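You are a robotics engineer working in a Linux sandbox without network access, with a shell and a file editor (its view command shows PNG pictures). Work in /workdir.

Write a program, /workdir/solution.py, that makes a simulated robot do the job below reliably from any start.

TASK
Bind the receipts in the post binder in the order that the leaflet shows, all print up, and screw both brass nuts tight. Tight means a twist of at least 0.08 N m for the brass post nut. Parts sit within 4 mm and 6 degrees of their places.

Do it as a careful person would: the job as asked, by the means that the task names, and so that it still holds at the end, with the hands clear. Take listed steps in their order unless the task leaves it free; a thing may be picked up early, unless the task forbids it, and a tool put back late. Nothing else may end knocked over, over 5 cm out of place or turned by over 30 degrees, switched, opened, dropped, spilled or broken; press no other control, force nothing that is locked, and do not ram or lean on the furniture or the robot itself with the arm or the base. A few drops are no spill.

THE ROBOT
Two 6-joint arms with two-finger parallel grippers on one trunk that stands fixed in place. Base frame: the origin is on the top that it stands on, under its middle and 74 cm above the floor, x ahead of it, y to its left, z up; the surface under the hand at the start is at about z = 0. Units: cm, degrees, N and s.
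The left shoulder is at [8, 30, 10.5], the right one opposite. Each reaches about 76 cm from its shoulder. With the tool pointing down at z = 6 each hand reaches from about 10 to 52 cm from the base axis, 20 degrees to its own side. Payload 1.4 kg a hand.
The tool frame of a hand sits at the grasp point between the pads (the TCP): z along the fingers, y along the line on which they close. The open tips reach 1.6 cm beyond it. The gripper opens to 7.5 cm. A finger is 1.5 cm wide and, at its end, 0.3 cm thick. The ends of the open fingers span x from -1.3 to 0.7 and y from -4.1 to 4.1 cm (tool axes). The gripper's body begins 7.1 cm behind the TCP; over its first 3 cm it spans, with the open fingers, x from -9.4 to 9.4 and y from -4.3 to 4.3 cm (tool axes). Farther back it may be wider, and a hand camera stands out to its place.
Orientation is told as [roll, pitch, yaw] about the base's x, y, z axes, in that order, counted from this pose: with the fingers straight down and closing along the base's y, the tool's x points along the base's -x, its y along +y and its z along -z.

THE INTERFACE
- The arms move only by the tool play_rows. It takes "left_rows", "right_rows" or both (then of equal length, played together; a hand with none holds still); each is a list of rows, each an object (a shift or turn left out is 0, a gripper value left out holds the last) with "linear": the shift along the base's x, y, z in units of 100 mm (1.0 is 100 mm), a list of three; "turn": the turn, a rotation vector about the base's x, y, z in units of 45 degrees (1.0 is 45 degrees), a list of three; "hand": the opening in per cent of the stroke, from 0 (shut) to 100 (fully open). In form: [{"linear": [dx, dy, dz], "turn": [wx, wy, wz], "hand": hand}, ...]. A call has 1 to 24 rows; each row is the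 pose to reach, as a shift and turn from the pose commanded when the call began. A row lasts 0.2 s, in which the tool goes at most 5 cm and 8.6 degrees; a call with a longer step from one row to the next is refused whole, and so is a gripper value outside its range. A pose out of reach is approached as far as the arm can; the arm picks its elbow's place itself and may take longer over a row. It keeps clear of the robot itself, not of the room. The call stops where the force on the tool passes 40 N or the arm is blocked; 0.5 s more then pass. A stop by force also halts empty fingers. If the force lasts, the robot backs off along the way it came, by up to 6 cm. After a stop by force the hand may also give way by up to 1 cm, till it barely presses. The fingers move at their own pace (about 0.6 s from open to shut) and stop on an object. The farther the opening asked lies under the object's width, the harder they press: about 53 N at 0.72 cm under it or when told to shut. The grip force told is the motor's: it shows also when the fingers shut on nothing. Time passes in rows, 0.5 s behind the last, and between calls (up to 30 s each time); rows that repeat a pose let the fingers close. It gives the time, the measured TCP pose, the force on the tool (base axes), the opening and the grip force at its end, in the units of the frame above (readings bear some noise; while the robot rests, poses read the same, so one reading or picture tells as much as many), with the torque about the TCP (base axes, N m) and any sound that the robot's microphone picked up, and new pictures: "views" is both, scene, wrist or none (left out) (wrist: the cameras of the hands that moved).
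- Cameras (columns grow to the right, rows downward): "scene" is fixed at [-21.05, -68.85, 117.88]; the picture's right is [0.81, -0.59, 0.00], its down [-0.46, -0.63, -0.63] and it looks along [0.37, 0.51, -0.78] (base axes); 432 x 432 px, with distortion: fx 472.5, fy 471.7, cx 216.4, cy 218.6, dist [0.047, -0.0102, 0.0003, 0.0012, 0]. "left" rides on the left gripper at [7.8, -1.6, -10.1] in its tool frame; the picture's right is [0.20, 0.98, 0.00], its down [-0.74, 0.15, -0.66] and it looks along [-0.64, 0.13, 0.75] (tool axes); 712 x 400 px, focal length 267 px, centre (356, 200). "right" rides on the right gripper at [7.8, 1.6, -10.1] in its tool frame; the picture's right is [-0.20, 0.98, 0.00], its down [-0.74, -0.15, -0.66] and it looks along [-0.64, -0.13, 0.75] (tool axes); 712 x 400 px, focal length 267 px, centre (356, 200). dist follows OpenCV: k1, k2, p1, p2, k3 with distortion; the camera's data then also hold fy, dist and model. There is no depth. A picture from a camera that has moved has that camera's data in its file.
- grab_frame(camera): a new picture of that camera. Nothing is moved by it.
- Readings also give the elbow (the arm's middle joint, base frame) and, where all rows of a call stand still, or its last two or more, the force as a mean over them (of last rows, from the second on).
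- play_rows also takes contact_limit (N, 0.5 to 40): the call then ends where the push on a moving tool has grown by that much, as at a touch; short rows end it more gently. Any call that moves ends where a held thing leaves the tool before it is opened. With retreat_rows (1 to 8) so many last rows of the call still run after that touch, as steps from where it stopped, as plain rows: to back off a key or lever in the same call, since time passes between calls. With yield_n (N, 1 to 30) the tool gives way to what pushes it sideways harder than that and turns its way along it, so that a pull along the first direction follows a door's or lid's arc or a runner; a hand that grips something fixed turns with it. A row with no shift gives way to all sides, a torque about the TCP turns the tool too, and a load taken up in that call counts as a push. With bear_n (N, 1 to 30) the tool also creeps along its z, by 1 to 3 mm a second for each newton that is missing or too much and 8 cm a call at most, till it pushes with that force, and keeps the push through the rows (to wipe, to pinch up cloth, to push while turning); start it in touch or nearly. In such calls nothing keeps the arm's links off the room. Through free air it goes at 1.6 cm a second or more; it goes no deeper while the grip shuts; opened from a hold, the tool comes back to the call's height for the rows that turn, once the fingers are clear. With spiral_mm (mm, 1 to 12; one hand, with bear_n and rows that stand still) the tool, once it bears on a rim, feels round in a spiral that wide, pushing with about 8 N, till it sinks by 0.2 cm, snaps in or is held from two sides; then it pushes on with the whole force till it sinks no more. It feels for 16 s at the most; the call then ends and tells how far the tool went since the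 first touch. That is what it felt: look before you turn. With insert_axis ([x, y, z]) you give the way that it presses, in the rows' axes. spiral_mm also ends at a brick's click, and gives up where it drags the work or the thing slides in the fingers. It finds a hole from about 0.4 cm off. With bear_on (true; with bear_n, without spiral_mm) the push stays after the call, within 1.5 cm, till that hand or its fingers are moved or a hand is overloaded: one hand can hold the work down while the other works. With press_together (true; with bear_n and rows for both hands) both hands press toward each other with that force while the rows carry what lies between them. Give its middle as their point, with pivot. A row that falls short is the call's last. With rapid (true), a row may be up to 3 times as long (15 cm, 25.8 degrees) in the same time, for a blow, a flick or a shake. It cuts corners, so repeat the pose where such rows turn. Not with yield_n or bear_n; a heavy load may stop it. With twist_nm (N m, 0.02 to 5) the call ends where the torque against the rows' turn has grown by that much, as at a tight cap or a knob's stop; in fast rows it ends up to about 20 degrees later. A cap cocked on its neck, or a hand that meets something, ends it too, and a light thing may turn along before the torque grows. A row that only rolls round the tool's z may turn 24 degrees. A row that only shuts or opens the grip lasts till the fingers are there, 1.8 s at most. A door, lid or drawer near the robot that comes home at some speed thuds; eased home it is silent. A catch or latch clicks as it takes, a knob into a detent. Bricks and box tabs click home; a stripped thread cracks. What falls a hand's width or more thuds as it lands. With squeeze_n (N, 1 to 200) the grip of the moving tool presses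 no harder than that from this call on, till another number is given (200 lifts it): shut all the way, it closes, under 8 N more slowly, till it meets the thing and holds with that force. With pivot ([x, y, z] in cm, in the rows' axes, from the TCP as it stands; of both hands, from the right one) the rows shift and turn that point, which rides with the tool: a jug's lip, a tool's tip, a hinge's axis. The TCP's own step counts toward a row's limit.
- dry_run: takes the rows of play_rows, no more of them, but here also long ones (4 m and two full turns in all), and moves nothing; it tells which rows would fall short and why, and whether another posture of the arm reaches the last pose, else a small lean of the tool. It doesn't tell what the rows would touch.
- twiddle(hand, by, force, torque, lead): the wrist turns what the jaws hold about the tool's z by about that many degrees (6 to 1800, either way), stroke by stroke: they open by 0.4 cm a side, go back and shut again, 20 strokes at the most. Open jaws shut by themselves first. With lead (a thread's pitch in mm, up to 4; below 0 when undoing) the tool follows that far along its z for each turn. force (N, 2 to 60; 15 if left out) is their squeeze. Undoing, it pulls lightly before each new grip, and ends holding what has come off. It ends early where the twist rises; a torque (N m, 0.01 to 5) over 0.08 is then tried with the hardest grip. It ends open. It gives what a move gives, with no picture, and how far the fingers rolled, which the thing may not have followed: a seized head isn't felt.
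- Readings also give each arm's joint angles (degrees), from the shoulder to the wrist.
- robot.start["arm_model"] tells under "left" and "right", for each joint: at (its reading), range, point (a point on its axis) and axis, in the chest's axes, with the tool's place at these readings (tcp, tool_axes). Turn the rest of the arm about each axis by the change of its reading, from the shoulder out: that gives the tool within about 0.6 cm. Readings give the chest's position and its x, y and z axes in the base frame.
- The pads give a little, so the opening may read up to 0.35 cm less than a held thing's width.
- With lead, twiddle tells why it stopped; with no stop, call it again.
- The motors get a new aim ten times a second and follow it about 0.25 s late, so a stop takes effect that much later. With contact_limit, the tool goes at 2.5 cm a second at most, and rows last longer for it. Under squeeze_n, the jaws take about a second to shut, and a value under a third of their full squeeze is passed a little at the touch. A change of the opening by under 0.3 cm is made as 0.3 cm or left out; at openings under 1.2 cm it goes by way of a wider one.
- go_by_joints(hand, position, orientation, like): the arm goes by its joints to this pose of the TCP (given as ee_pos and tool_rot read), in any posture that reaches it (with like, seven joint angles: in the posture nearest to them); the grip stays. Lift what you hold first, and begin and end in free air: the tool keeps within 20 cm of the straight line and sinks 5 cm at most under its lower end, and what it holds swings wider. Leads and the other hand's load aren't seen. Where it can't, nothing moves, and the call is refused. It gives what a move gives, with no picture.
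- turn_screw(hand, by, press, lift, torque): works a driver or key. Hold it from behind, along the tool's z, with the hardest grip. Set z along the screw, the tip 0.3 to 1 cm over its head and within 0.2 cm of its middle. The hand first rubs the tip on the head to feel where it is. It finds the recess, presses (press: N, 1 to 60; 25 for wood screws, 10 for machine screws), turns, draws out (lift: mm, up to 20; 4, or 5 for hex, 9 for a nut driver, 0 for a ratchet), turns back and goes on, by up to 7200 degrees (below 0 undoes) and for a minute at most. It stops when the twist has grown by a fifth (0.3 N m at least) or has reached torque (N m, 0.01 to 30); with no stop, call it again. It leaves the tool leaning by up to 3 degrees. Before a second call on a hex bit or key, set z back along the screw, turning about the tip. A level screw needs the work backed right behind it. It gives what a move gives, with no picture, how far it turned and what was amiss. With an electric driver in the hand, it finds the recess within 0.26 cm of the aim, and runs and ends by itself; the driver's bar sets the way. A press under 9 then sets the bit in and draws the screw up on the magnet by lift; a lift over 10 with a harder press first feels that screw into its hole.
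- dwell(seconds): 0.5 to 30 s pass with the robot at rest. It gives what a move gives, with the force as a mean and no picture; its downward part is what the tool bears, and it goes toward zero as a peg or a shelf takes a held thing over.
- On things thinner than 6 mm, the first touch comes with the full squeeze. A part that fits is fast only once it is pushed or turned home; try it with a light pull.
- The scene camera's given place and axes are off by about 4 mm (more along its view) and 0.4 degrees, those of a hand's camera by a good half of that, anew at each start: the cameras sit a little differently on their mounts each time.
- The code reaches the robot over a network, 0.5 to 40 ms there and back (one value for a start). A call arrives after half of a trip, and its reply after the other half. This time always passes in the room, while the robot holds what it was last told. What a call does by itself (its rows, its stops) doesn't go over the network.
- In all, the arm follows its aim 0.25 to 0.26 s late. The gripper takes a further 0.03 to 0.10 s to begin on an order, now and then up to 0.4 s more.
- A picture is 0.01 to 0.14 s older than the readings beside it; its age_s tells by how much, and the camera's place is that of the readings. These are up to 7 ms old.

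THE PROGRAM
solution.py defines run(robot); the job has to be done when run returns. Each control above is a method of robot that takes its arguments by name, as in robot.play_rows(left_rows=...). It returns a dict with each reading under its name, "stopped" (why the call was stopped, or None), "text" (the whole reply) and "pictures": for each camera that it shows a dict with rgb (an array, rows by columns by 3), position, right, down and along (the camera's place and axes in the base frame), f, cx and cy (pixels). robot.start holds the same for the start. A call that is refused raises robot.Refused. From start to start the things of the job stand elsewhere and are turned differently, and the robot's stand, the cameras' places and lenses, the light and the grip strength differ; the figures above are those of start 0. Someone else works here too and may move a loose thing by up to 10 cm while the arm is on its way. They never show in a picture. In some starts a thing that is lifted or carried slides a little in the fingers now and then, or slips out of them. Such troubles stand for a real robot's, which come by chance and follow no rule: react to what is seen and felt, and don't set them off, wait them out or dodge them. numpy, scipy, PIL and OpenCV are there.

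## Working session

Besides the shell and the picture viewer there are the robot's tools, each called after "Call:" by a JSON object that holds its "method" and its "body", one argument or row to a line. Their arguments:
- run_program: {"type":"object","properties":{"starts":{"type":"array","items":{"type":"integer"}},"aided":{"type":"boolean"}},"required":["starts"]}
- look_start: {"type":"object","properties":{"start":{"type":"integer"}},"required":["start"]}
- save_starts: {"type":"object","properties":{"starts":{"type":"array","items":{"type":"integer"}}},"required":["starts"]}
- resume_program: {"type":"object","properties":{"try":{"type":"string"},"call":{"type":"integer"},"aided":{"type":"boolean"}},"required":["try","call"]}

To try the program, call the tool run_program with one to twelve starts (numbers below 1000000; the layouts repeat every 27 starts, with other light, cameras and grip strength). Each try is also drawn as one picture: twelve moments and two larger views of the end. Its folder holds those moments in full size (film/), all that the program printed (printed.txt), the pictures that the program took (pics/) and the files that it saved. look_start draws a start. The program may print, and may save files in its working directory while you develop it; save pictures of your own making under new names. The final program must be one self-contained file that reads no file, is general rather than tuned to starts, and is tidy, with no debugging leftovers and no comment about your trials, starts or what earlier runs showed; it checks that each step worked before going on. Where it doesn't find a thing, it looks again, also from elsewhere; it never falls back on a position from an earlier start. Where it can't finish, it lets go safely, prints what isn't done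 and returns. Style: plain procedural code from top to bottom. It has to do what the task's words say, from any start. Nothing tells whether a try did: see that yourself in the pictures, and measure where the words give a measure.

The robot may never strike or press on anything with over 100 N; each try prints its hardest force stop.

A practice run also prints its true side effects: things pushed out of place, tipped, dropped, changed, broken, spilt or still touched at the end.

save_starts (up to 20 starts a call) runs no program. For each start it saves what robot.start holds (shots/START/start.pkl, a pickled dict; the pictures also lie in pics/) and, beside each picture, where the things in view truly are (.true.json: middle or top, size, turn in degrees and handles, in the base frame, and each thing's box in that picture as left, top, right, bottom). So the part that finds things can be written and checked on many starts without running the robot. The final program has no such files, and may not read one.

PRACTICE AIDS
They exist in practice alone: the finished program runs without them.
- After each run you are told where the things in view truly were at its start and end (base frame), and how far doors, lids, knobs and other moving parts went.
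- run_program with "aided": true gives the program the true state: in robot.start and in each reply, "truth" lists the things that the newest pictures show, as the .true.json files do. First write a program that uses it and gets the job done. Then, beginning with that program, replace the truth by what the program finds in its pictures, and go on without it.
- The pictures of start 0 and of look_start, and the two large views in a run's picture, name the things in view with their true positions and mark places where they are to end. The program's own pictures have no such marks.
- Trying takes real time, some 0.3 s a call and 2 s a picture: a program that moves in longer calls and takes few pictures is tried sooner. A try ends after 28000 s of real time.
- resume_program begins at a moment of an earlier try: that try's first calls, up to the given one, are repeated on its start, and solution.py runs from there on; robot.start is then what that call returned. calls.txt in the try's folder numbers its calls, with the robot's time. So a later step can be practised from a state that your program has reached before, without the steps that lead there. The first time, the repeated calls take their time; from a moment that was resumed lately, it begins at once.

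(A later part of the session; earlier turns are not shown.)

Call:
{"method": "run_program", "body": {
  "starts": [405,407,409,411,414,416,418,420,423,425,428,430],
  "aided": false
}}

```text
start 405: the program ran to its end; ended at 1662 s after 727 calls; force stops 0; side effects: none; picture: runs/045_start405/film.png
truly, at the start (base frame, cm): green tab card middle [24.2, 39.5, 1.4], turned 9.0 degrees; green banded receipt bundle middle [39.1, -38.7, 0.5], turned 35.0 degrees; orange tab card middle [47.6, 31.4, 1.4], turned -11.0 degrees; orange banded receipt bundle middle [22.5, -25.1, 0.5], turned 23.0 degrees; blue tab card middle [26.8, 22.5, 1.4], turned 9.0 degrees; blue banded receipt bundle middle [61.9, -27.4, 0.5], turned 103.0 degrees; red tab card middle [46.0, 23.0, 1.4], turned -11.0 degrees; red banded receipt bundle middle [17.6, 0.3, 0.5], turned -56.0 degrees; yellow tab card middle [25.5, 31.0, 1.4], turned 9.0 degrees; yellow banded receipt bundle middle [41.6, -14.4, 0.5], turned 10.0 degrees; binder front cover middle [48.5, 40.0, 1.6], turned -11.0 degrees; steel clamp strip middle [49.0, -3.0, 1.6], turned -117.0 degrees; brass post nut middle [45.6, -24.4, 0.7], turned -151.0 degrees; brass post nut middle [37.8, -26.4, 0.7], turned -145.0 degrees; card rest middle [46.9, 31.6, 0.7], turned -101.0 degrees; card rest middle [24.8, 30.9, 0.7], turned -81.0 degrees
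truly, at the end (base frame, cm): green tab card middle [31.4, 2.6, 0.8], turned -103.0 degrees; green banded receipt bundle middle [31.5, 3.2, 1.3], turned -103.0 degrees; orange tab card middle [31.4, 2.6, 1.9], turned -103.0 degrees; orange banded receipt bundle middle [31.5, 3.3, 2.4], turned -103.0 degrees; blue tab card middle [31.4, 2.6, 3.0], turned -103.0 degrees; blue banded receipt bundle middle [31.5, 3.2, 3.5], turned -103.0 degrees; red tab card middle [31.5, 2.6, 4.0], turned -103.0 degrees; red banded receipt bundle middle [31.7, 3.3, 4.6], turned -103.0 degrees; yellow tab card middle [31.5, 2.6, 5.1], turned -103.0 degrees; yellow banded receipt bundle middle [31.6, 3.3, 5.7], turned -103.0 degrees; binder front cover middle [31.6, 3.3, 6.4], turned -103.0 degrees; steel clamp strip middle [33.2, 2.9, 6.9], turned -103.0 degrees; brass post nut middle [32.3, -1.0, 8.0], turned -20.0 degrees; brass post nut middle [34.2, 6.7, 8.0], turned 48.0 degrees; small black stamp middle [23.0, 51.5, 2.9], turned -83.0 degrees; small orange stamp middle [23.0, 58.5, 2.9], turned -90.0 degrees
blue bundle - the fingers do not get down beside it
second nut - it is not to be seen on its post
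The receipts are bound and both nuts are tight.

start 407: the program ran to its end; ended at 1667 s after 721 calls; force stops 0; side effects: none; picture: runs/045_start407/film.png
truly, at the start (base frame, cm): green tab card middle [20.1, 23.1, 1.4], turned 29.0 degrees; green banded receipt bundle middle [42.7, -39.0, 0.5], turned 3.0 degrees; orange tab card middle [46.0, 10.5, 1.4], turned -1.0 degrees; orange banded receipt bundle middle [18.0, -45.5, 0.5], turned 64.0 degrees; blue tab card middle [28.5, 8.1, 1.4], turned 29.0 degrees; blue banded receipt bundle middle [45.1, -54.8, 0.5], turned -67.0 degrees; red tab card middle [45.9, 1.9, 1.4], turned -1.0 degrees; red banded receipt bundle middle [24.6, -28.2, 0.5], turned 175.0 degrees; yellow tab card middle [24.3, 15.6, 1.4], turned 29.0 degrees; yellow banded receipt bundle middle [43.1, -26.6, 0.5], turned -171.0 degrees; binder front cover middle [45.4, 19.2, 1.6], turned -1.0 degrees; steel clamp strip middle [46.2, -12.7, 1.6], turned -106.0 degrees; brass post nut middle [21.9, -15.5, 0.7], turned -21.0 degrees; brass post nut middle [33.5, -53.9, 0.7], turned 148.0 degrees; small red stamp middle [30.5, 36.5, 2.9], turned -83.0 degrees; small stamp wheel middle [45.0, 40.5, 1.5], turned -70.0 degrees
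truly, at the end (base frame, cm): green tab card middle [32.1, -12.5, 0.8], turned -91.0 degrees; green banded receipt bundle middle [32.1, -11.9, 1.3], turned -92.0 degrees; orange tab card middle [32.1, -12.5, 1.9], turned -91.0 degrees; orange banded receipt bundle middle [32.1, -11.9, 2.4], turned -91.0 degrees; blue banded receipt bundle middle [32.1, -11.7, 3.5], turned -91.0 degrees; red tab card middle [32.1, -12.5, 4.0], turned -90.0 degrees; red banded receipt bundle middle [32.1, -11.9, 4.6], turned -91.0 degrees; yellow tab card middle [32.1, -12.5, 5.1], turned -91.0 degrees; yellow banded receipt bundle middle [32.1, -11.9, 5.7], turned -91.0 degrees; binder front cover middle [32.2, -11.8, 6.4], turned -91.0 degrees; steel clamp strip middle [33.8, -11.8, 6.9], turned -92.0 degrees; brass post nut middle [33.8, -15.9, 8.0], turned -83.0 degrees; brass post nut middle [33.9, -7.9, 8.0], turned -42.0 degrees; small orange stamp middle [23.0, 43.5, 2.9], turned -90.0 degrees; small black stamp middle [23.0, 36.5, 2.9], turned -83.0 degrees; card rest middle [23.7, 15.2, 0.7], turned -61.0 degrees
blue bundle - another grip is needed
second nut - it is not over the stud
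The receipts are bound and both nuts are tight.

start 409: the program ran to its end; ended at 1448 s after 611 calls; force stops 0; side effects: none; picture: runs/045_start409/film.png
truly, at the start (base frame, cm): green tab card middle [25.5, 22.0, 1.4], turned -8.0 degrees; green banded receipt bundle middle [41.2, -57.6, 0.5], turned -161.0 degrees; orange tab card middle [47.2, 14.2, 1.4], turned -1.0 degrees; orange banded receipt bundle middle [27.7, -37.0, 0.5], turned 11.0 degrees; blue tab card middle [23.1, 4.9, 1.4], turned -8.0 degrees; blue banded receipt bundle middle [16.6, -46.1, 0.5], turned 177.0 degrees; red tab card middle [47.0, 5.6, 1.4], turned -1.0 degrees; red banded receipt bundle middle [16.4, -14.7, 0.5], turned 128.0 degrees; yellow tab card middle [24.3, 13.5, 1.4], turned -8.0 degrees; yellow banded receipt bundle middle [47.2, -26.6, 0.5], turned -61.0 degrees; binder front cover middle [46.6, 22.8, 1.6], turned -1.0 degrees; steel clamp strip middle [41.3, -10.1, 1.6], turned -62.0 degrees; brass post nut middle [51.1, -41.7, 0.7], turned 21.0 degrees; brass post nut middle [37.7, -37.3, 0.7], turned 175.0 degrees; small red stamp middle [30.5, 36.5, 2.9], turned -83.0 degrees; small stamp wheel middle [45.0, 40.5, 1.5], turned -70.0 degrees
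truly, at the end (base frame, cm): green tab card middle [32.1, -12.7, 0.8], turned -90.0 degrees; green banded receipt bundle middle [32.3, -11.9, 1.3], turned -90.0 degrees; orange tab card middle [32.2, -12.6, 1.9], turned -90.0 degrees; orange banded receipt bundle middle [32.2, -11.9, 2.4], turned -90.0 degrees; blue banded receipt bundle middle [32.1, -11.9, 3.5], turned -90.0 degrees; red tab card middle [32.2, -12.7, 4.0], turned -90.0 degrees; red banded receipt bundle middle [32.1, -12.0, 4.6], turned -90.0 degrees; yellow tab card middle [32.2, -12.6, 5.1], turned -90.0 degrees; yellow banded receipt bundle middle [32.2, -11.9, 5.7], turned -91.0 degrees; binder front cover middle [32.2, -11.8, 6.4], turned -90.0 degrees; steel clamp strip middle [33.8, -11.9, 6.9], turned 90.0 degrees; brass post nut middle [33.9, -15.9, 8.0], turned -50.0 degrees; brass post nut middle [33.9, -7.9, 8.0], turned -15.0 degrees; small black stamp middle [23.0, 36.5, 2.9], turned -83.0 degrees; small orange stamp middle [23.0, 43.5, 2.9], turned -90.0 degrees; small stamp wheel middle [45.0, 40.5, 1.5], turned -70.0 degrees
The receipts are bound and both nuts are tight.

start 411: the program ran to its end; ended at 1700 s after 728 calls; force stops 0; side effects: none; picture: runs/045_start411/film.png
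truly, at the start (base frame, cm): green tab card middle [29.1, 51.7, 1.4], turned -6.0 degrees; green banded receipt bundle middle [38.5, -18.3, 0.5], turned -9.0 degrees; orange tab card middle [47.1, 43.2, 1.4], turned 0.0 degrees; orange banded receipt bundle middle [53.9, -8.7, 0.5], turned -175.0 degrees; blue tab card middle [27.3, 34.6, 1.4], turned -6.0 degrees; blue banded receipt bundle middle [11.8, -11.8, 0.5], turned 100.0 degrees; red tab card middle [47.0, 34.6, 1.4], turned 0.0 degrees; red banded receipt bundle middle [14.0, 4.6, 0.5], turned 114.0 degrees; yellow tab card middle [28.2, 43.2, 1.4], turned -6.0 degrees; yellow banded receipt bundle middle [44.7, 3.6, 0.5], turned -176.0 degrees; binder front cover middle [46.4, 51.8, 1.6], turned 0.0 degrees; steel clamp strip middle [41.7, 14.3, 1.6], turned -72.0 degrees; brass post nut middle [59.1, -15.9, 0.7], turned -170.0 degrees; brass post nut middle [30.5, -5.5, 0.7], turned -70.0 degrees; binder back board middle [32.5, 17.4, 4.1], turned -90.0 degrees; bar rest middle [41.7, 14.3, 0.7], turned -72.0 degrees
truly, at the end (base frame, cm): green tab card middle [32.3, 17.1, 0.8], turned -93.0 degrees; green banded receipt bundle middle [32.4, 17.8, 1.3], turned -93.0 degrees; orange tab card middle [32.3, 17.1, 1.9], turned -93.0 degrees; orange banded receipt bundle middle [32.4, 17.7, 2.4], turned -94.0 degrees; blue tab card middle [32.4, 17.1, 3.0], turned -93.0 degrees; blue banded receipt bundle middle [32.4, 17.7, 3.5], turned -94.0 degrees; red tab card middle [32.4, 17.0, 4.0], turned -93.0 degrees; red banded receipt bundle middle [32.4, 17.7, 4.6], turned -93.0 degrees; yellow tab card middle [32.4, 17.0, 5.1], turned -93.0 degrees; yellow banded receipt bundle middle [32.4,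 17.7, 5.7], turned -93.0 degrees; binder front cover middle [32.4, 17.7, 6.4], turned -93.0 degrees; steel clamp strip middle [34.1, 17.7, 6.9], turned -93.0 degrees; brass post nut middle [33.9, 13.7, 8.0], turned -102.0 degrees; brass post nut middle [34.3, 21.6, 8.0], turned -125.0 degrees; black gear middle [25.5, -43.0, 1.0], turned -90.0 degrees; blue gear middle [33.5, -43.0, 0.9], turned -90.0 degrees
blue bundle - a move was stopped
red bundle - the fingers do not get down beside it
The receipts are bound and both nuts are tight.

start 414: the program ran to its end; ended at 1814 s after 800 calls; force stops 0; side effects: none; picture: runs/045_start414/film.png
truly, at the start (base frame, cm): green tab card middle [22.5, 39.4, 1.4], turned -4.0 degrees; green banded receipt bundle middle [40.3, -12.0, 0.5], turned -158.0 degrees; orange tab card middle [47.2, 31.8, 1.4], turned 0.0 degrees; orange banded receipt bundle middle [17.0, -16.5, 0.5], turned 11.0 degrees; blue tab card middle [21.5, 22.3, 1.4], turned -4.0 degrees; blue banded receipt bundle middle [54.9, -33.2, 0.5], turned -33.0 degrees; red tab card middle [47.2, 23.2, 1.4], turned 0.0 degrees; red banded receipt bundle middle [19.5, -0.6, 0.5], turned 88.0 degrees; yellow tab card middle [22.0, 30.9, 1.4], turned -4.0 degrees; yellow banded receipt bundle middle [21.5, -34.7, 0.5], turned -66.0 degrees; binder front cover middle [46.5, 40.4, 1.6], turned 0.0 degrees; steel clamp strip middle [47.3, 3.6, 1.6], turned -91.0 degrees; brass post nut middle [40.3, 4.0, 0.7], turned -48.0 degrees; brass post nut middle [45.8, -22.2, 0.7], turned 69.0 degrees; card rest middle [46.5, 31.8, 0.7], turned -90.0 degrees; card rest middle [21.3, 30.9, 0.7], turned -94.0 degrees
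truly, at the end (base frame, cm): green tab card middle [32.4, 7.3, 0.8], turned -91.0 degrees; green banded receipt bundle middle [32.5, 7.9, 1.3], turned -91.0 degrees; orange tab card middle [32.4, 7.3, 1.9], turned -91.0 degrees; orange banded receipt bundle middle [32.5, 8.0, 2.4], turned -90.0 degrees; blue tab card middle [32.5, 7.2, 3.0], turned -90.0 degrees; blue banded receipt bundle middle [32.4, 8.0, 3.5], turned -91.0 degrees; red tab card middle [32.4, 7.3, 4.0], turned -91.0 degrees; red banded receipt bundle middle [32.4, 8.0, 4.6], turned -91.0 degrees; yellow tab card middle [32.5, 7.3, 5.1], turned -91.0 degrees; yellow banded receipt bundle middle [32.4, 8.0, 5.7], turned -91.0 degrees; binder front cover middle [32.4, 8.0, 6.4], turned -91.0 degrees; steel clamp strip middle [34.1, 8.0, 6.9], turned -91.0 degrees; brass post nut middle [34.3, 11.9, 8.0], turned -143.0 degrees; brass post nut middle [34.1, 3.9, 8.0], turned 155.0 degrees; black gear middle [25.5, -53.0, 1.0], turned -90.0 degrees; small red stamp middle [30.5, 56.5, 2.9], turned -83.0 degrees
blue bundle - the blue bundle is not to be found
The receipts are bound and both nuts are tight.

start 416: the program ran to its end; ended at 2077 s after 949 calls; force stops 0; side effects: none; picture: runs/045_start416/film.png
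truly, at the start (base frame, cm): green tab card middle [15.4, 65.0, 1.4], turned 12.0 degrees; green banded receipt bundle middle [44.4, 18.1, 0.5], turned -138.0 degrees; orange tab card middle [47.8, 64.4, 1.4], turned -9.0 degrees; orange banded receipt bundle middle [28.1, 14.7, 0.5], turned 0.0 degrees; blue tab card middle [19.1, 48.2, 1.4], turned 12.0 degrees; blue banded receipt bundle middle [59.7, -4.3, 0.5], turned 79.0 degrees; red tab card middle [46.4, 55.9, 1.4], turned -9.0 degrees; red banded receipt bundle middle [20.3, 26.8, 0.5], turned -11.0 degrees; yellow tab card middle [17.2, 56.6, 1.4], turned 12.0 degrees; yellow banded receipt bundle middle [29.5, 6.3, 0.5], turned -4.0 degrees; binder front cover middle [48.5, 73.0, 1.6], turned -9.0 degrees; steel clamp strip middle [48.2, 37.4, 1.6], turned -114.0 degrees; brass post nut middle [29.1, -6.8, 0.7], turned -178.0 degrees; brass post nut middle [43.4, -1.4, 0.7], turned -142.0 degrees; blue gear middle [33.5, -23.0, 0.9], turned -90.0 degrees; binder back board middle [32.5, 37.4, 4.1], turned -90.0 degrees
truly, at the end (base frame, cm): green tab card middle [34.2, 36.5, 0.8], turned -93.0 degrees; green banded receipt bundle middle [34.1, 37.1, 1.3], turned -92.0 degrees; orange tab card middle [34.1, 36.6, 1.9], turned -92.0 degrees; orange banded receipt bundle middle [34.2, 37.2, 2.4], turned -94.0 degrees; blue tab card middle [34.2, 36.6, 3.0], turned -93.0 degrees; blue banded receipt bundle middle [34.2, 37.2, 3.5], turned -93.0 degrees; red tab card middle [34.2, 36.5, 4.0], turned -93.0 degrees; red banded receipt bundle middle [34.2, 37.2, 4.6], turned -93.0 degrees; yellow tab card middle [34.2, 36.5, 5.1], turned -93.0 degrees; yellow banded receipt bundle middle [34.2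, 37.3, 5.7], turned -93.0 degrees; binder front cover middle [34.2, 37.2, 6.4], turned -93.0 degrees; steel clamp strip middle [35.9, 37.1, 6.9], turned -93.0 degrees; brass post nut middle [35.7, 33.1, 8.0], turned -14.0 degrees; brass post nut middle [36.1, 41.1, 8.0], turned -1.0 degrees; black gear middle [25.5, -23.0, 1.0], turned -90.0 degrees; card rest middle [16.5, 56.4, 0.7], turned -78.0 degrees
blue bundle - a move was stopped
red bundle - the holes do not find the studs
red bundle - the holes do not find the studs
red bundle - the holes do not find the studs
red bundle - the holes do not find the studs
cover - the fingers do not get down beside it
The receipts are bound and both nuts are tight.

start 418: the program ran to its end; ended at 1530 s after 659 calls; force stops 0; side effects: none; picture: runs/045_start418/film.png
truly, at the start (base frame, cm): green tab card middle [20.6, 40.5, 1.4], turned 19.0 degrees; green banded receipt bundle middle [55.4, -19.6, 0.5], turned 2.0 degrees; orange tab card middle [47.2, 31.8, 1.4], turned 0.0 degrees; orange banded receipt bundle middle [22.5, -12.2, 0.5], turned 28.0 degrees; blue tab card middle [26.2, 24.2, 1.4], turned 19.0 degrees; blue banded receipt bundle middle [32.8, -28.8, 0.5], turned -29.0 degrees; red tab card middle [47.2, 23.2, 1.4], turned 0.0 degrees; red banded receipt bundle middle [17.1, 10.1, 0.5], turned 10.0 degrees; yellow tab card middle [23.4, 32.3, 1.4], turned 19.0 degrees; yellow banded receipt bundle middle [42.3, -7.3, 0.5], turned 1.0 degrees; binder front cover middle [46.5, 40.4, 1.6], turned 0.0 degrees; steel clamp strip middle [46.3, 3.2, 1.6], turned -102.0 degrees; brass post nut middle [39.2, 10.8, 0.7], turned -137.0 degrees; brass post nut middle [55.7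, -28.8, 0.7], turned -140.0 degrees; card rest middle [46.5, 31.8, 0.7], turned -90.0 degrees; card rest middle [22.7, 32.1, 0.7], turned -71.0 degrees
truly, at the end (base frame, cm): green tab card middle [32.5, 7.2, 0.8], turned -93.0 degrees; green banded receipt bundle middle [32.6, 8.0, 1.3], turned -92.0 degrees; orange tab card middle [32.6, 7.3, 1.9], turned -93.0 degrees; orange banded receipt bundle middle [32.6, 8.0, 2.4], turned -93.0 degrees; blue tab card middle [32.5, 7.3, 3.0], turned -93.0 degrees; blue banded receipt bundle middle [32.5, 8.0, 3.5], turned -93.0 degrees; red tab card middle [32.6, 7.3, 4.0], turned -93.0 degrees; red banded receipt bundle middle [32.6, 8.0, 4.6], turned -93.0 degrees; yellow tab card middle [32.5, 7.3, 5.1], turned -93.0 degrees; yellow banded receipt bundle middle [32.6, 7.9, 5.7], turned -93.0 degrees; binder front cover middle [32.6, 8.0, 6.4], turned -93.0 degrees; steel clamp strip middle [34.3, 7.9, 6.9], turned 87.0 degrees; brass post nut middle [34.5, 11.9, 8.0], turned -71.0 degrees; brass post nut middle [34.1, 3.9, 8.0], turned -93.0 degrees; small black stamp middle [23.0, 56.5, 2.9], turned -83.0 degrees; black gear middle [25.5, -53.0, 1.0], turned -90.0 degrees
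second nut - it is not where it was
The receipts are bound and both nuts are tight.

start 420: the program ran to its end; ended at 1638 s after 724 calls; force stops 0; side effects: none; picture: runs/045_start420/film.png
truly, at the start (base frame, cm): green tab card middle [24.1, 33.6, 1.4], turned -4.0 degrees; green banded receipt bundle middle [42.6, -31.3, 0.5], turned -79.0 degrees; orange tab card middle [47.2, 22.8, 1.4], turned -1.0 degrees; orange banded receipt bundle middle [28.5, -23.7, 0.5], turned 13.0 degrees; blue tab card middle [22.8, 16.4, 1.4], turned -4.0 degrees; blue banded receipt bundle middle [24.2, -41.1, 0.5], turned 129.0 degrees; red tab card middle [47.1, 14.2, 1.4], turned -1.0 degrees; red banded receipt bundle middle [22.1, -1.2, 0.5], turned -70.0 degrees; yellow tab card middle [23.5, 25.0, 1.4], turned -4.0 degrees; yellow banded receipt bundle middle [45.5, -17.8, 0.5], turned -2.0 degrees; binder front cover middle [46.7, 31.5, 1.6], turned -1.0 degrees; steel clamp strip middle [46.2, -6.4, 1.6], turned -109.0 degrees; brass post nut middle [54.6, -29.0, 0.7], turned 0.0 degrees; brass post nut middle [59.5, -31.9, 0.7], turned -109.0 degrees; card rest middle [46.5, 22.9, 0.7], turned -91.0 degrees; card rest middle [22.8, 25.0, 0.7], turned -94.0 degrees
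truly, at the end (base frame, cm): green banded receipt bundle middle [32.2, -1.9, 1.3], turned -92.0 degrees; orange banded receipt bundle middle [32.2, -1.9, 2.4], turned -92.0 degrees; blue tab card middle [32.2, -2.5, 3.0], turned -91.0 degrees; blue banded receipt bundle middle [32.2, -1.9, 3.5], turned -92.0 degrees; red tab card middle [32.1, -2.4, 4.0], turned -92.0 degrees; red banded receipt bundle middle [32.1, -1.9, 4.6], turned -92.0 degrees; yellow banded receipt bundle middle [32.1, -1.9, 5.7], turned -92.0 degrees; binder front cover middle [32.1, -1.8, 6.4], turned -92.0 degrees; steel clamp strip middle [33.9, -1.9, 6.9], turned -92.0 degrees; brass post nut middle [33.7, -5.9, 8.0], turned -136.0 degrees; small black stamp middle [23.0, 46.5, 2.9], turned -83.0 degrees; small orange stamp middle [23.0, 53.5, 2.9], turned -90.0 degrees; small red stamp middle [30.5, 46.5, 2.9], turned -83.0 degrees; small blue stamp middle [30.5, 53.5, 2.9], turned -90.0 degrees; black gear middle [25.5, -63.0, 1.0], turned -90.0 degrees; card rest middle [22.8, 25.0, 0.7], turned -94.0 degrees
yellow bundle - it is not where it was
second nut - the fingers missed it
The receipts are bound and both nuts are tight.

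start 423: the program ran to its end; ended at 1530 s after 655 calls; force stops 0; side effects: none; picture: runs/045_start423/film.png
truly, at the start (base frame, cm): green tab card middle [21.0, 41.1, 1.4], turned 4.0 degrees; green banded receipt bundle middle [44.2, -14.6, 0.5], turned 0.0 degrees; orange tab card middle [47.2, 31.8, 1.4], turned 0.0 degrees; orange banded receipt bundle middle [22.0, -18.7, 0.5], turned 4.0 degrees; blue tab card middle [22.2, 24.0, 1.4], turned 4.0 degrees; blue banded receipt bundle middle [49.9, -29.1, 0.5], turned -93.0 degrees; red tab card middle [47.2, 23.2, 1.4], turned 0.0 degrees; red banded receipt bundle middle [26.0, -7.1, 0.5], turned 1.0 degrees; yellow tab card middle [21.6, 32.5, 1.4], turned 4.0 degrees; yellow banded receipt bundle middle [42.3, -6.9, 0.5], turned 3.0 degrees; binder front cover middle [46.5, 40.4, 1.6], turned 0.0 degrees; steel clamp strip middle [50.4, 11.8, 1.6], turned -101.0 degrees; brass post nut middle [19.0, 6.4, 0.7], turned 145.0 degrees; brass post nut middle [28.8, -35.3, 0.7], turned -15.0 degrees; card rest middle [46.5, 31.8, 0.7], turned -90.0 degrees; card rest middle [20.9, 32.5, 0.7], turned -86.0 degrees
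truly, at the end (base frame, cm): green tab card middle [32.4, 7.3, 0.8], turned -91.0 degrees; green banded receipt bundle middle [32.4, 8.0, 1.3], turned -91.0 degrees; orange tab card middle [32.4, 7.3, 1.9], turned -92.0 degrees; orange banded receipt bundle middle [32.4, 7.9, 2.4], turned -91.0 degrees; blue tab card middle [32.4, 7.3, 3.0], turned -91.0 degrees; blue banded receipt bundle middle [32.5, 7.8, 3.5], turned -91.0 degrees; red tab card middle [32.4, 7.3, 4.0], turned -91.0 degrees; red banded receipt bundle middle [32.4, 8.0, 4.6], turned -91.0 degrees; yellow tab card middle [32.5, 7.3, 5.1], turned -91.0 degrees; yellow banded receipt bundle middle [32.4, 8.0, 5.7], turned -91.0 degrees; binder front cover middle [32.5, 7.9, 6.4], turned -91.0 degrees; steel clamp strip middle [34.1, 7.9, 6.9], turned 89.0 degrees; brass post nut middle [34.2, 11.9, 8.0], turned -87.0 degrees; brass post nut middle [34.1, 3.9, 8.0], turned 56.0 degrees; small black stamp middle [23.0, 56.5, 2.9], turned -83.0 degrees; black gear middle [25.5, -53.0, 1.0], turned -90.0 degrees
red bundle - a move was stopped
The receipts are bound and both nuts are tight.

start 425: the program ran to its end; ended at 1578 s after 691 calls; force stops 0; side effects: none; picture: runs/045_start425/film.png
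truly, at the start (base frame, cm): green tab card middle [29.5, 31.9, 1.4], turned -8.0 degrees; green banded receipt bundle middle [48.8, -33.6, 0.5], turned 56.0 degrees; orange tab card middle [45.9, 20.3, 1.4], turned -1.0 degrees; orange banded receipt bundle middle [29.3, -17.6, 0.5], turned 0.0 degrees; blue tab card middle [27.1, 14.9, 1.4], turned -8.0 degrees; blue banded receipt bundle middle [18.3, -42.3, 0.5], turned 155.0 degrees; red tab card middle [45.7, 11.7, 1.4], turned -1.0 degrees; red banded receipt bundle middle [18.2, -2.5, 0.5], turned 118.0 degrees; yellow tab card middle [28.3, 23.4, 1.4], turned -8.0 degrees; yellow banded receipt bundle middle [45.8, -15.8, 0.5], turned 3.0 degrees; binder front cover middle [45.4, 28.9, 1.6], turned -1.0 degrees; steel clamp strip middle [44.3, -5.7, 1.6], turned -66.0 degrees; brass post nut middle [40.2, -25.7, 0.7], turned 91.0 degrees; brass post nut middle [37.8, -43.5, 0.7], turned 47.0 degrees; card rest middle [45.2, 20.3, 0.7], turned -91.0 degrees; card rest middle [27.6, 23.5, 0.7], turned -98.0 degrees
truly, at the end (base frame, cm): green tab card middle [32.1, -2.4, 0.8], turned -91.0 degrees; green banded receipt bundle middle [32.1, -1.8, 1.3], turned -92.0 degrees; orange tab card middle [32.1, -2.4, 1.9], turned -91.0 degrees; orange banded receipt bundle middle [32.2, -1.8, 2.4], turned -92.0 degrees; blue tab card middle [32.1, -2.4, 3.0], turned -91.0 degrees; blue banded receipt bundle middle [32.2, -1.8, 3.5], turned -92.0 degrees; red tab card middle [32.1, -2.4, 4.0], turned -91.0 degrees; red banded receipt bundle middle [32.2, -1.8, 4.6], turned -92.0 degrees; yellow tab card middle [32.1, -2.4, 5.1], turned -91.0 degrees; yellow banded receipt bundle middle [32.2, -1.8, 5.7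], turned -92.0 degrees; binder front cover middle [32.1, -1.7, 6.4], turned -91.0 degrees; steel clamp strip middle [33.8, -1.8, 6.9], turned -91.0 degrees; brass post nut middle [34.0, 2.2, 8.0], turned 140.0 degrees; brass post nut middle [33.8, -5.8, 8.0], turned -5.0 degrees; small black stamp middle [23.0, 46.5, 2.9], turned -83.0 degrees; small orange stamp middle [23.0, 53.5, 2.9], turned -90.0 degrees
The receipts are bound and both nuts are tight.

start 428: the program ran to its end; ended at 1560 s after 680 calls; force stops 0; side effects: none; picture: runs/045_start428/film.png
truly, at the start (base frame, cm): green tab card middle [16.9, 11.6, 1.4], turned 10.0 degrees; green banded receipt bundle middle [54.0, -64.3, 0.5], turned 140.0 degrees; orange tab card middle [47.1, 2.7, 1.4], turned -1.0 degrees; orange banded receipt bundle middle [26.6, -43.5, 0.5], turned 7.0 degrees; blue tab card middle [19.9, -5.3, 1.4], turned 10.0 degrees; blue banded receipt bundle middle [35.3, -57.0, 0.5], turned -12.0 degrees; red tab card middle [46.9, -5.9, 1.4], turned -1.0 degrees; red banded receipt bundle middle [16.3, -21.5, 0.5], turned 7.0 degrees; yellow tab card middle [18.4, 3.2, 1.4], turned 10.0 degrees; yellow banded receipt bundle middle [44.4, -40.9, 0.5], turned -61.0 degrees; binder front cover middle [46.5, 11.3, 1.6], turned -1.0 degrees; steel clamp strip middle [49.3, -23.6, 1.6], turned -92.0 degrees; brass post nut middle [7.7, -53.6, 0.7], turned -84.0 degrees; brass post nut middle [46.0, -53.6, 0.7], turned -131.0 degrees; small stamp wheel middle [45.0, 30.5, 1.5], turned -70.0 degrees; small red stamp middle [30.5, 26.5, 2.9], turned -83.0 degrees
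truly, at the end (base frame, cm): green banded receipt bundle middle [32.3, -21.6, 1.3], turned -88.0 degrees; orange banded receipt bundle middle [32.4, -21.4, 2.4], turned -89.0 degrees; blue tab card middle [32.4, -22.2, 3.0], turned -88.0 degrees; blue banded receipt bundle middle [32.3, -21.5, 3.5], turned -88.0 degrees; red tab card middle [32.4, -22.2, 4.0], turned -88.0 degrees; red banded receipt bundle middle [32.4, -21.6, 4.6], turned -88.0 degrees; yellow tab card middle [32.5, -22.2, 5.1], turned -89.0 degrees; yellow banded receipt bundle middle [32.5, -21.5, 5.7], turned -89.0 degrees; binder front cover middle [32.5, -21.6, 6.4], turned -88.0 degrees; steel clamp strip middle [34.1, -21.5, 6.9], turned 92.0 degrees; brass post nut middle [34.2, -25.5, 8.0], turned 8.0 degrees; brass post nut middle [34.0, -17.5, 8.0], turned -82.0 degrees; small orange stamp middle [23.0, 33.5, 2.9], turned -90.0 degrees; small black stamp middle [23.0, 26.5, 2.9], turned -83.0 degrees; small blue stamp middle [30.5, 33.5, 2.9], turned -90.0 degrees; small red stamp middle [30.5, 26.5, 2.9], turned -83.0 degrees
orange card - another grip is needed
first nut - the fingers missed it
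The receipts are bound and both nuts are tight.

start 430: the program ran to its end; ended at 1653 s after 719 calls; force stops 0; side effects: none; picture: runs/045_start430/film.png
truly, at the start (base frame, cm): green tab card middle [20.1, 41.6, 1.4], turned -3.0 degrees; green banded receipt bundle middle [41.9, -27.3, 0.5], turned -91.0 degrees; orange tab card middle [47.2, 36.8, 1.4], turned 0.0 degrees; orange banded receipt bundle middle [19.7, -20.7, 0.5], turned -5.0 degrees; blue tab card middle [19.0, 24.5, 1.4], turned -3.0 degrees; blue banded receipt bundle middle [56.8, -25.2, 0.5], turned 42.0 degrees; red tab card middle [47.2, 28.2, 1.4], turned 0.0 degrees; red banded receipt bundle middle [18.2, -3.9, 0.5], turned -5.0 degrees; yellow tab card middle [19.6, 33.1, 1.4], turned -3.0 degrees; yellow banded receipt bundle middle [44.7, -9.4, 0.5], turned -94.0 degrees; binder front cover middle [46.5, 45.4, 1.6], turned 0.0 degrees; steel clamp strip middle [48.0, 8.4, 1.6], turned -92.0 degrees; brass post nut middle [38.9, 6.9, 0.7], turned -153.0 degrees; brass post nut middle [37.0, -7.1, 0.7], turned 14.0 degrees; card rest middle [46.5, 36.8, 0.7], turned -90.0 degrees; binder back board middle [32.5, 12.4, 4.1], turned -90.0 degrees
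truly, at the end (base frame, cm): green tab card middle [32.4, 12.2, 0.8], turned -91.0 degrees; green banded receipt bundle middle [32.5, 12.9, 1.3], turned -91.0 degrees; orange tab card middle [32.4, 12.2, 1.9], turned -91.0 degrees; orange banded receipt bundle middle [32.5, 12.8, 2.4], turned -91.0 degrees; blue tab card middle [32.4, 12.1, 3.0], turned -91.0 degrees; blue banded receipt bundle middle [32.5, 12.9, 3.5], turned -92.0 degrees; red tab card middle [32.4, 12.2, 4.0], turned -92.0 degrees; red banded receipt bundle middle [32.4, 12.9, 4.6], turned -92.0 degrees; yellow tab card middle [32.4, 12.2, 5.1], turned -92.0 degrees; yellow banded receipt bundle middle [32.4, 12.9, 5.7], turned -92.0 degrees; binder front cover middle [32.4, 12.8, 6.4], turned -91.0 degrees; steel clamp strip middle [34.1, 12.8, 6.9], turned 89.0 degrees; brass post nut middle [34.2, 16.8, 8.0], turned 73.0 degrees; brass post nut middle [34.1, 8.8, 8.0], turned 117.0 degrees; black gear middle [25.5, -48.0, 1.0], turned -90.0 degrees; blue gear middle [33.5, -48.0, 0.9], turned -90.0 degrees
blue bundle - it is not where it was
The receipts are bound and both nuts are tight.
```

View /workdir/runs/045_start420/film.png

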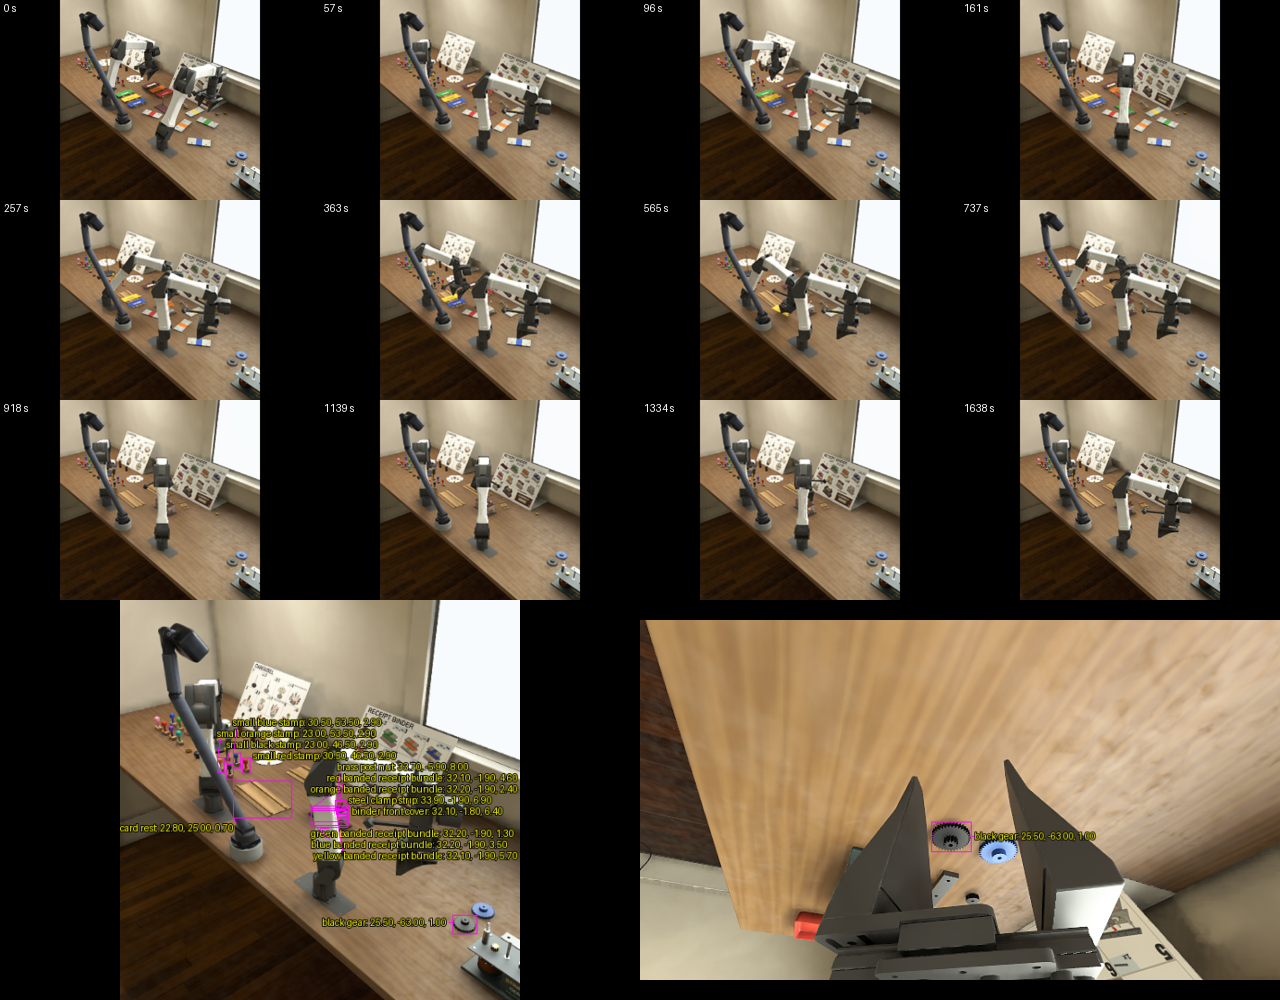

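```bash
cd /workdir && ls runs/045_start420 | head -20 && ls runs/045_start420/pics | tail -8 && ls runs/045_start420/film | tail -20 && tail -25 runs/045_start420/calls.txt | cut -c1-200
```

```text
calls.txt
film
film.png
pics
printed.txt
solution.py
763_right.json
763_right.png
769_right.json
769_right.png
775_right.json
775_right.png
781_right.json
781_right.png
00_0s.png
01_57s.png
02_96s.png
03_161s.png
04_257s.png
05_363s.png
06_565s.png
07_737s.png
08_918s.png
09_1139s.png
10_1334s.png
11_1638s.png
700 1581.9 s grab_frame
701 1584.7 s play_rows
702 1594.0 s play_rows
703 1594.9 s play_rows
704 1599.8 s play_rows
705 1602.3 s play_rows
706 1602.3 s grab_frame
707 1604.5 s play_rows
708 1606.2 s play_rows
709 1607.2 s play_rows
710 1608.3 s play_rows
711 1610.8 s play_rows
712 1610.8 s grab_frame
713 1613.1 s play_rows
714 1617.0 s play_rows
715 1618.0 s play_rows
716 1621.1 s play_rows
717 1623.6 s play_rows
718 1623.6 s grab_frame
719 1626.4 s play_rows
720 1627.3 s play_rows
721 1628.2 s play_rows
722 1629.6 s play_rows
723 1634.9 s play_rows
724 1638.1 s play_rows
```

```bash
cd /workdir && cat > lastpics.py <<'E'
import sys,glob,os
from PIL import Image,ImageDraw
runs=sorted(glob.glob('runs/%s_start*'%sys.argv[1]))
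W,H=534,300
im=Image.new('RGB',(W*3,H*((len(runs)+2)//3)))
for i,r in enumerate(runs):
    p=sorted([f for f in glob.glob(r+'/pics/*.png') if 'scene' not in f],key=lambda f:int(os.path.basename(f).split('_')[0]))[-1]
    t=Image.open(p).convert('RGB').resize((W,H),Image.LANCZOS);ImageDraw.Draw(t).text((4,4),r[5:]+' '+os.path.basename(p),fill=(255,0,255))
    im.paste(t,(i%3*W,i//3*H))
im.save('v/a.png')
E
python3 lastpics.py 045
```

```text
(no output)
```

View /workdir/v/a.png

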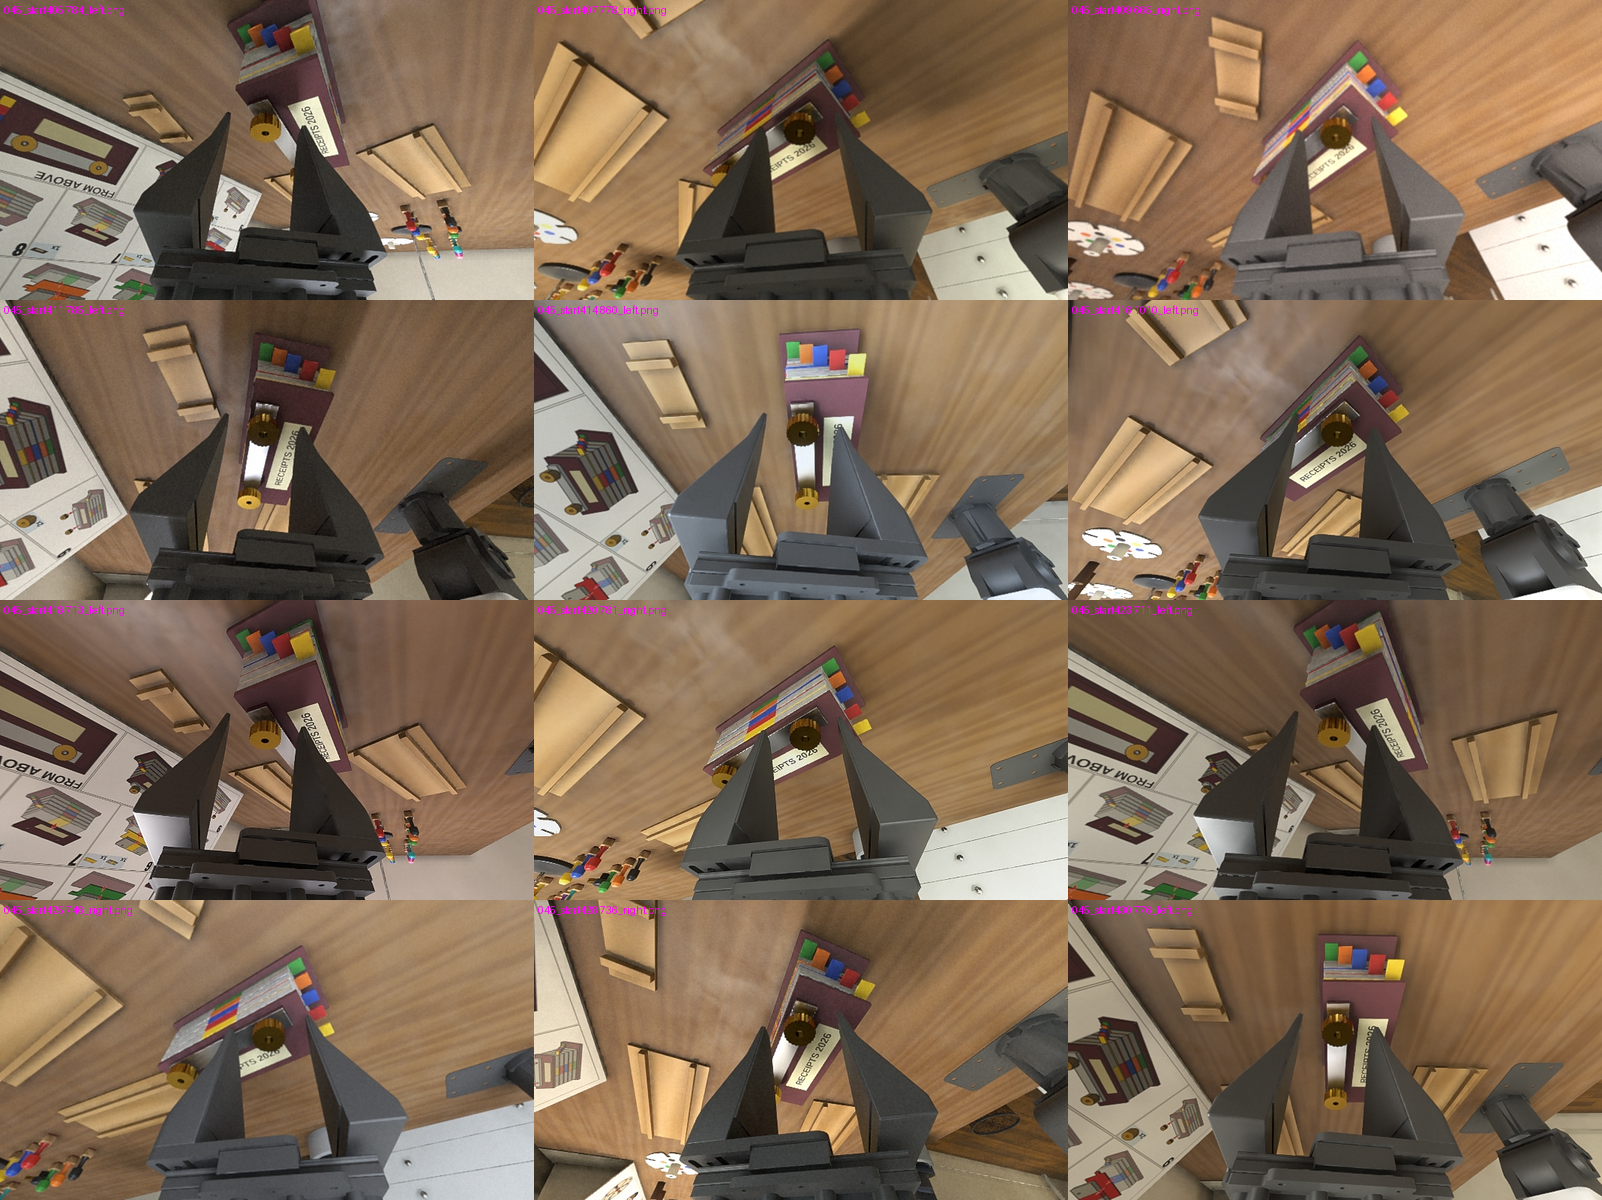

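```bash
cd /workdir && sed -n 516,680p src/e_task.py
```

```text
PITCH = 0.08
# The squeeze in N and the twist in N m with which a nut is run down, and with which it is tightened.
# The second twist is well above what counts as tight, and less than it takes to turn the binder.
RUNNING, TIGHTENING = (20, 0.08), (27, 0.12)
THREAD_TURNS = 4.5  # a nut that resists sooner than this is not at its seat


def plan_strokes(name):
    """The hand and the grip that turn a nut furthest at a stroke, and the nut's yaws through that stroke."""
    yaws, plans = np.arange(360, -360, -6), []
    for hand, lean in itertools.product(SIDE, (0, 16, 32)):
        centre, grip = (arms[hand].get("binder", things["board"]) @ seat_of(name))[:3, 3], grip_on(name, 0, lean)
        costs = strain(hand, name, np.array([lying(*centre, yaw) for yaw in yaws]), grip, lifts=(-0.5, 2), at_binder=True, least=4)
        for span in np.split(np.arange(len(yaws)), np.flatnonzero(np.isinf(costs))):
            if len(span) > 5:
                plans.append((costs[span[1:]].mean() - len(span) + lean + setbacks(name, hand, grip) / 3, hand, grip, yaws[span[1:]]))
    if not plans:
        raise Trouble("it is out of reach")
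    return min(plans, key=lambda plan: plan[0])[1:]


def centre_on_nut(hand, grip, centre, yaw):
    """Brings the open fingers round a nut on its post, by looking at it.  Gives the middle of its top."""
    approach(hand, reaching(hand, lying(*centre, yaw) @ grip), learn=0.4)
    found = fit(look(hand), SHAPES["nut"], shift(*centre), [0.4, 0.4, 0.3, 1, 1, 0.1], (8, 5))
    note("top", "first nut", found, shift(*centre))
    if found["agree"] < 0.5:
        raise Trouble("it is not to be seen on its post")
    tool = lying(*found["pose"][:3, 3], yaw) @ grip
    for _ in range(3):
        if np.abs(tool_pose(hand) - tool)[:3, 3].max() > 0.2:
            approach(hand, reaching(hand, tool), learn=0.4)
    return found["pose"][:3, 3]


def tighten(name):
    """Screws a nut down stroke by stroke, until it has several times stood firm against short and slow strokes."""
    hand, grip, yaws = plan_strokes(name)
    arm, room["trying"] = arms[hand], (name, hand, grip)
    seat = seat_of(name) @ turn(z=np.median(yaws) - yaw_of(things["board"]))
    if not measure_binder(hand, viewpoint_for(name, grip, seat), opening_for(name), bound):
        if measure_binder(hand, viewpoint_for(name, grip, seat), opening_for(name), bound[:-1]):
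            bound.pop()
        raise Trouble("it is not to be seen on its post")
    centre = (arm["binder"] @ seat_of(name))[:3, 3]
    travel(hand, lying(*centre, yaws[0]) @ shift(z=2) @ grip, 5.0)
    stops, resisted = 0, False
    for _ in range(3000 // (6 * len(yaws)) + 18):
        squeeze, twist = TIGHTENING if resisted else RUNNING
        centre = centre_on_nut(hand, grip, centre, yaws[0])
        set_fingers(hand, 0, squeeze)
        if not has_hold(hand, name):
            raise Trouble("the fingers missed it")
        turned = -np.arange(2.5, 31, 2.5) if resisted else yaws[1:] - yaws[0]
        stroke = [reaching(hand, lying(*centre, yaws[0] + angle) @ shift(z=PITCH * angle / 360) @ grip) for angle in turned]
        follow(hand, stroke, twist_nm=twist)
        reached = np.abs(np.array(stroke) - arm["q"]).sum(axis=1).argmin()
        room["turns"][name] -= turned[reached] / 360
        stops = stops + 1 if "torque" in arm["stopped by"] else stops if resisted else 0
        resisted = "torque" in arm["stopped by"]
        note("stroke", name, hand, stops, centre, stroke)
        set_fingers(hand, 5.0)
        if stops >= 3 and room["turns"][name] > THREAD_TURNS:
            tight.append(name)
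            return slide(hand, over(hand, tool_pose(hand), 3.5))
        follow(hand, [reaching(hand, lying(*centre, yaws[0] + angle) @ shift(z=0.3) @ grip) for angle in turned[reached::-1]])
    raise Trouble("it does not get tight")


# ---------------------------------------------------------------- the job

def recover():
    """After trouble: lifts the hands clear, and puts what a hand still holds back where it took it."""
    room["failed"].append(room.pop("trying", (None,) * 3))
    for hand, arm in arms.items():
        name = arm["holds"]
        if name is not None and not has_hold(hand, name):
            lose(name, tool_pose(hand))
            arm["holds"] = name = None
        if name is None and arm["width"] > 0.5:
            set_fingers(hand, min(arm["width"] + 1.7, 7.5))
        if leeway(arm["q"]) < 2:
            follow(hand, [np.clip(arm["q"], LIMITS[:, 0] + 4, LIMITS[:, 1] - 4)])
        at_posts = not is_clear(carry(tool_pose(hand), gripper()) - [0, 0, 1], floor=-3)
        slide(hand, over(hand, tool_pose(hand), max((12 if at_posts else 7) - tool_pose(hand)[2, 3], 0)))
        if name is not None:
            lay_down(hand, shift(z=0.1) @ arm["took at"])


def prepare(robot):
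    start_arms(robot)
    room.update({"moved": set(), "rests": {}, "clutter": [], "lost at": {}, "hints": [], "failed": [], "vain searches": [],
                 "turns": dict.fromkeys(NUTS, 0.0)})
    for hand in SIDE:
        learn_mount(hand, robot.start["pictures"][hand])
        take_stock(make_view(hand, robot.start["pictures"][hand]))


def stand_ready():
    for hand in SIDE:
        slide(hand, leaned(hand, shift(z=3) @ tool_pose(hand)))
        travel(hand, forward(hand, raised(hand, arms[hand]["q"], CRUISE + 1, 19) + arms[hand]["offset"]))


def attempt(step, *arguments):
    """Takes a step.  If it goes wrong, says so and brings the hands back into order."""
    try:
        step(*arguments)
        room.pop("trying", None)
    except (Trouble, room["robot"].Refused) as trouble:
        print(*arguments, "-", trouble)
        note("TROUBLE", *arguments[:1] or [""], str(trouble))
        for _ in range(3):
            try:
                return recover()
            except (Trouble, room["robot"].Refused) as further:
                print("while clearing up -", further)
                note("TROUBLE", "recover", str(further))


def withdraw():
    """Takes both hands well clear of the binder."""
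    for hand in SIDE:
        make_way_for(other_than(hand))


def run(robot):
    prepare(robot)
    attempt(stand_ready)
    attempt(survey, ["board"])
    attempt(survey, missing(), 16)
    for name in STACK + NUTS:
        for _ in range(12):
            if name not in (tight if name in NUTS else bound) and max(map(room["vain searches"].count, ("board", name))) < 3:
                note("checkpoint", name)
                attempt(tighten if name in bound else bind, name)
        if name not in bound:
            break
        for later in 3 * STACK[5:] if len(bound) == 2 else ():
            if is_wedged(later):
                attempt(move_out, later)
    attempt(withdraw)
    undone = [name + " is not on the posts" for name in STACK + NUTS if name not in bound]
    undone += [name + " is not tight" for name in NUTS if name in bound and name not in tight]
    print("Not done: " + "; ".join(undone) if undone else "The receipts are bound and both nuts are tight.")
```

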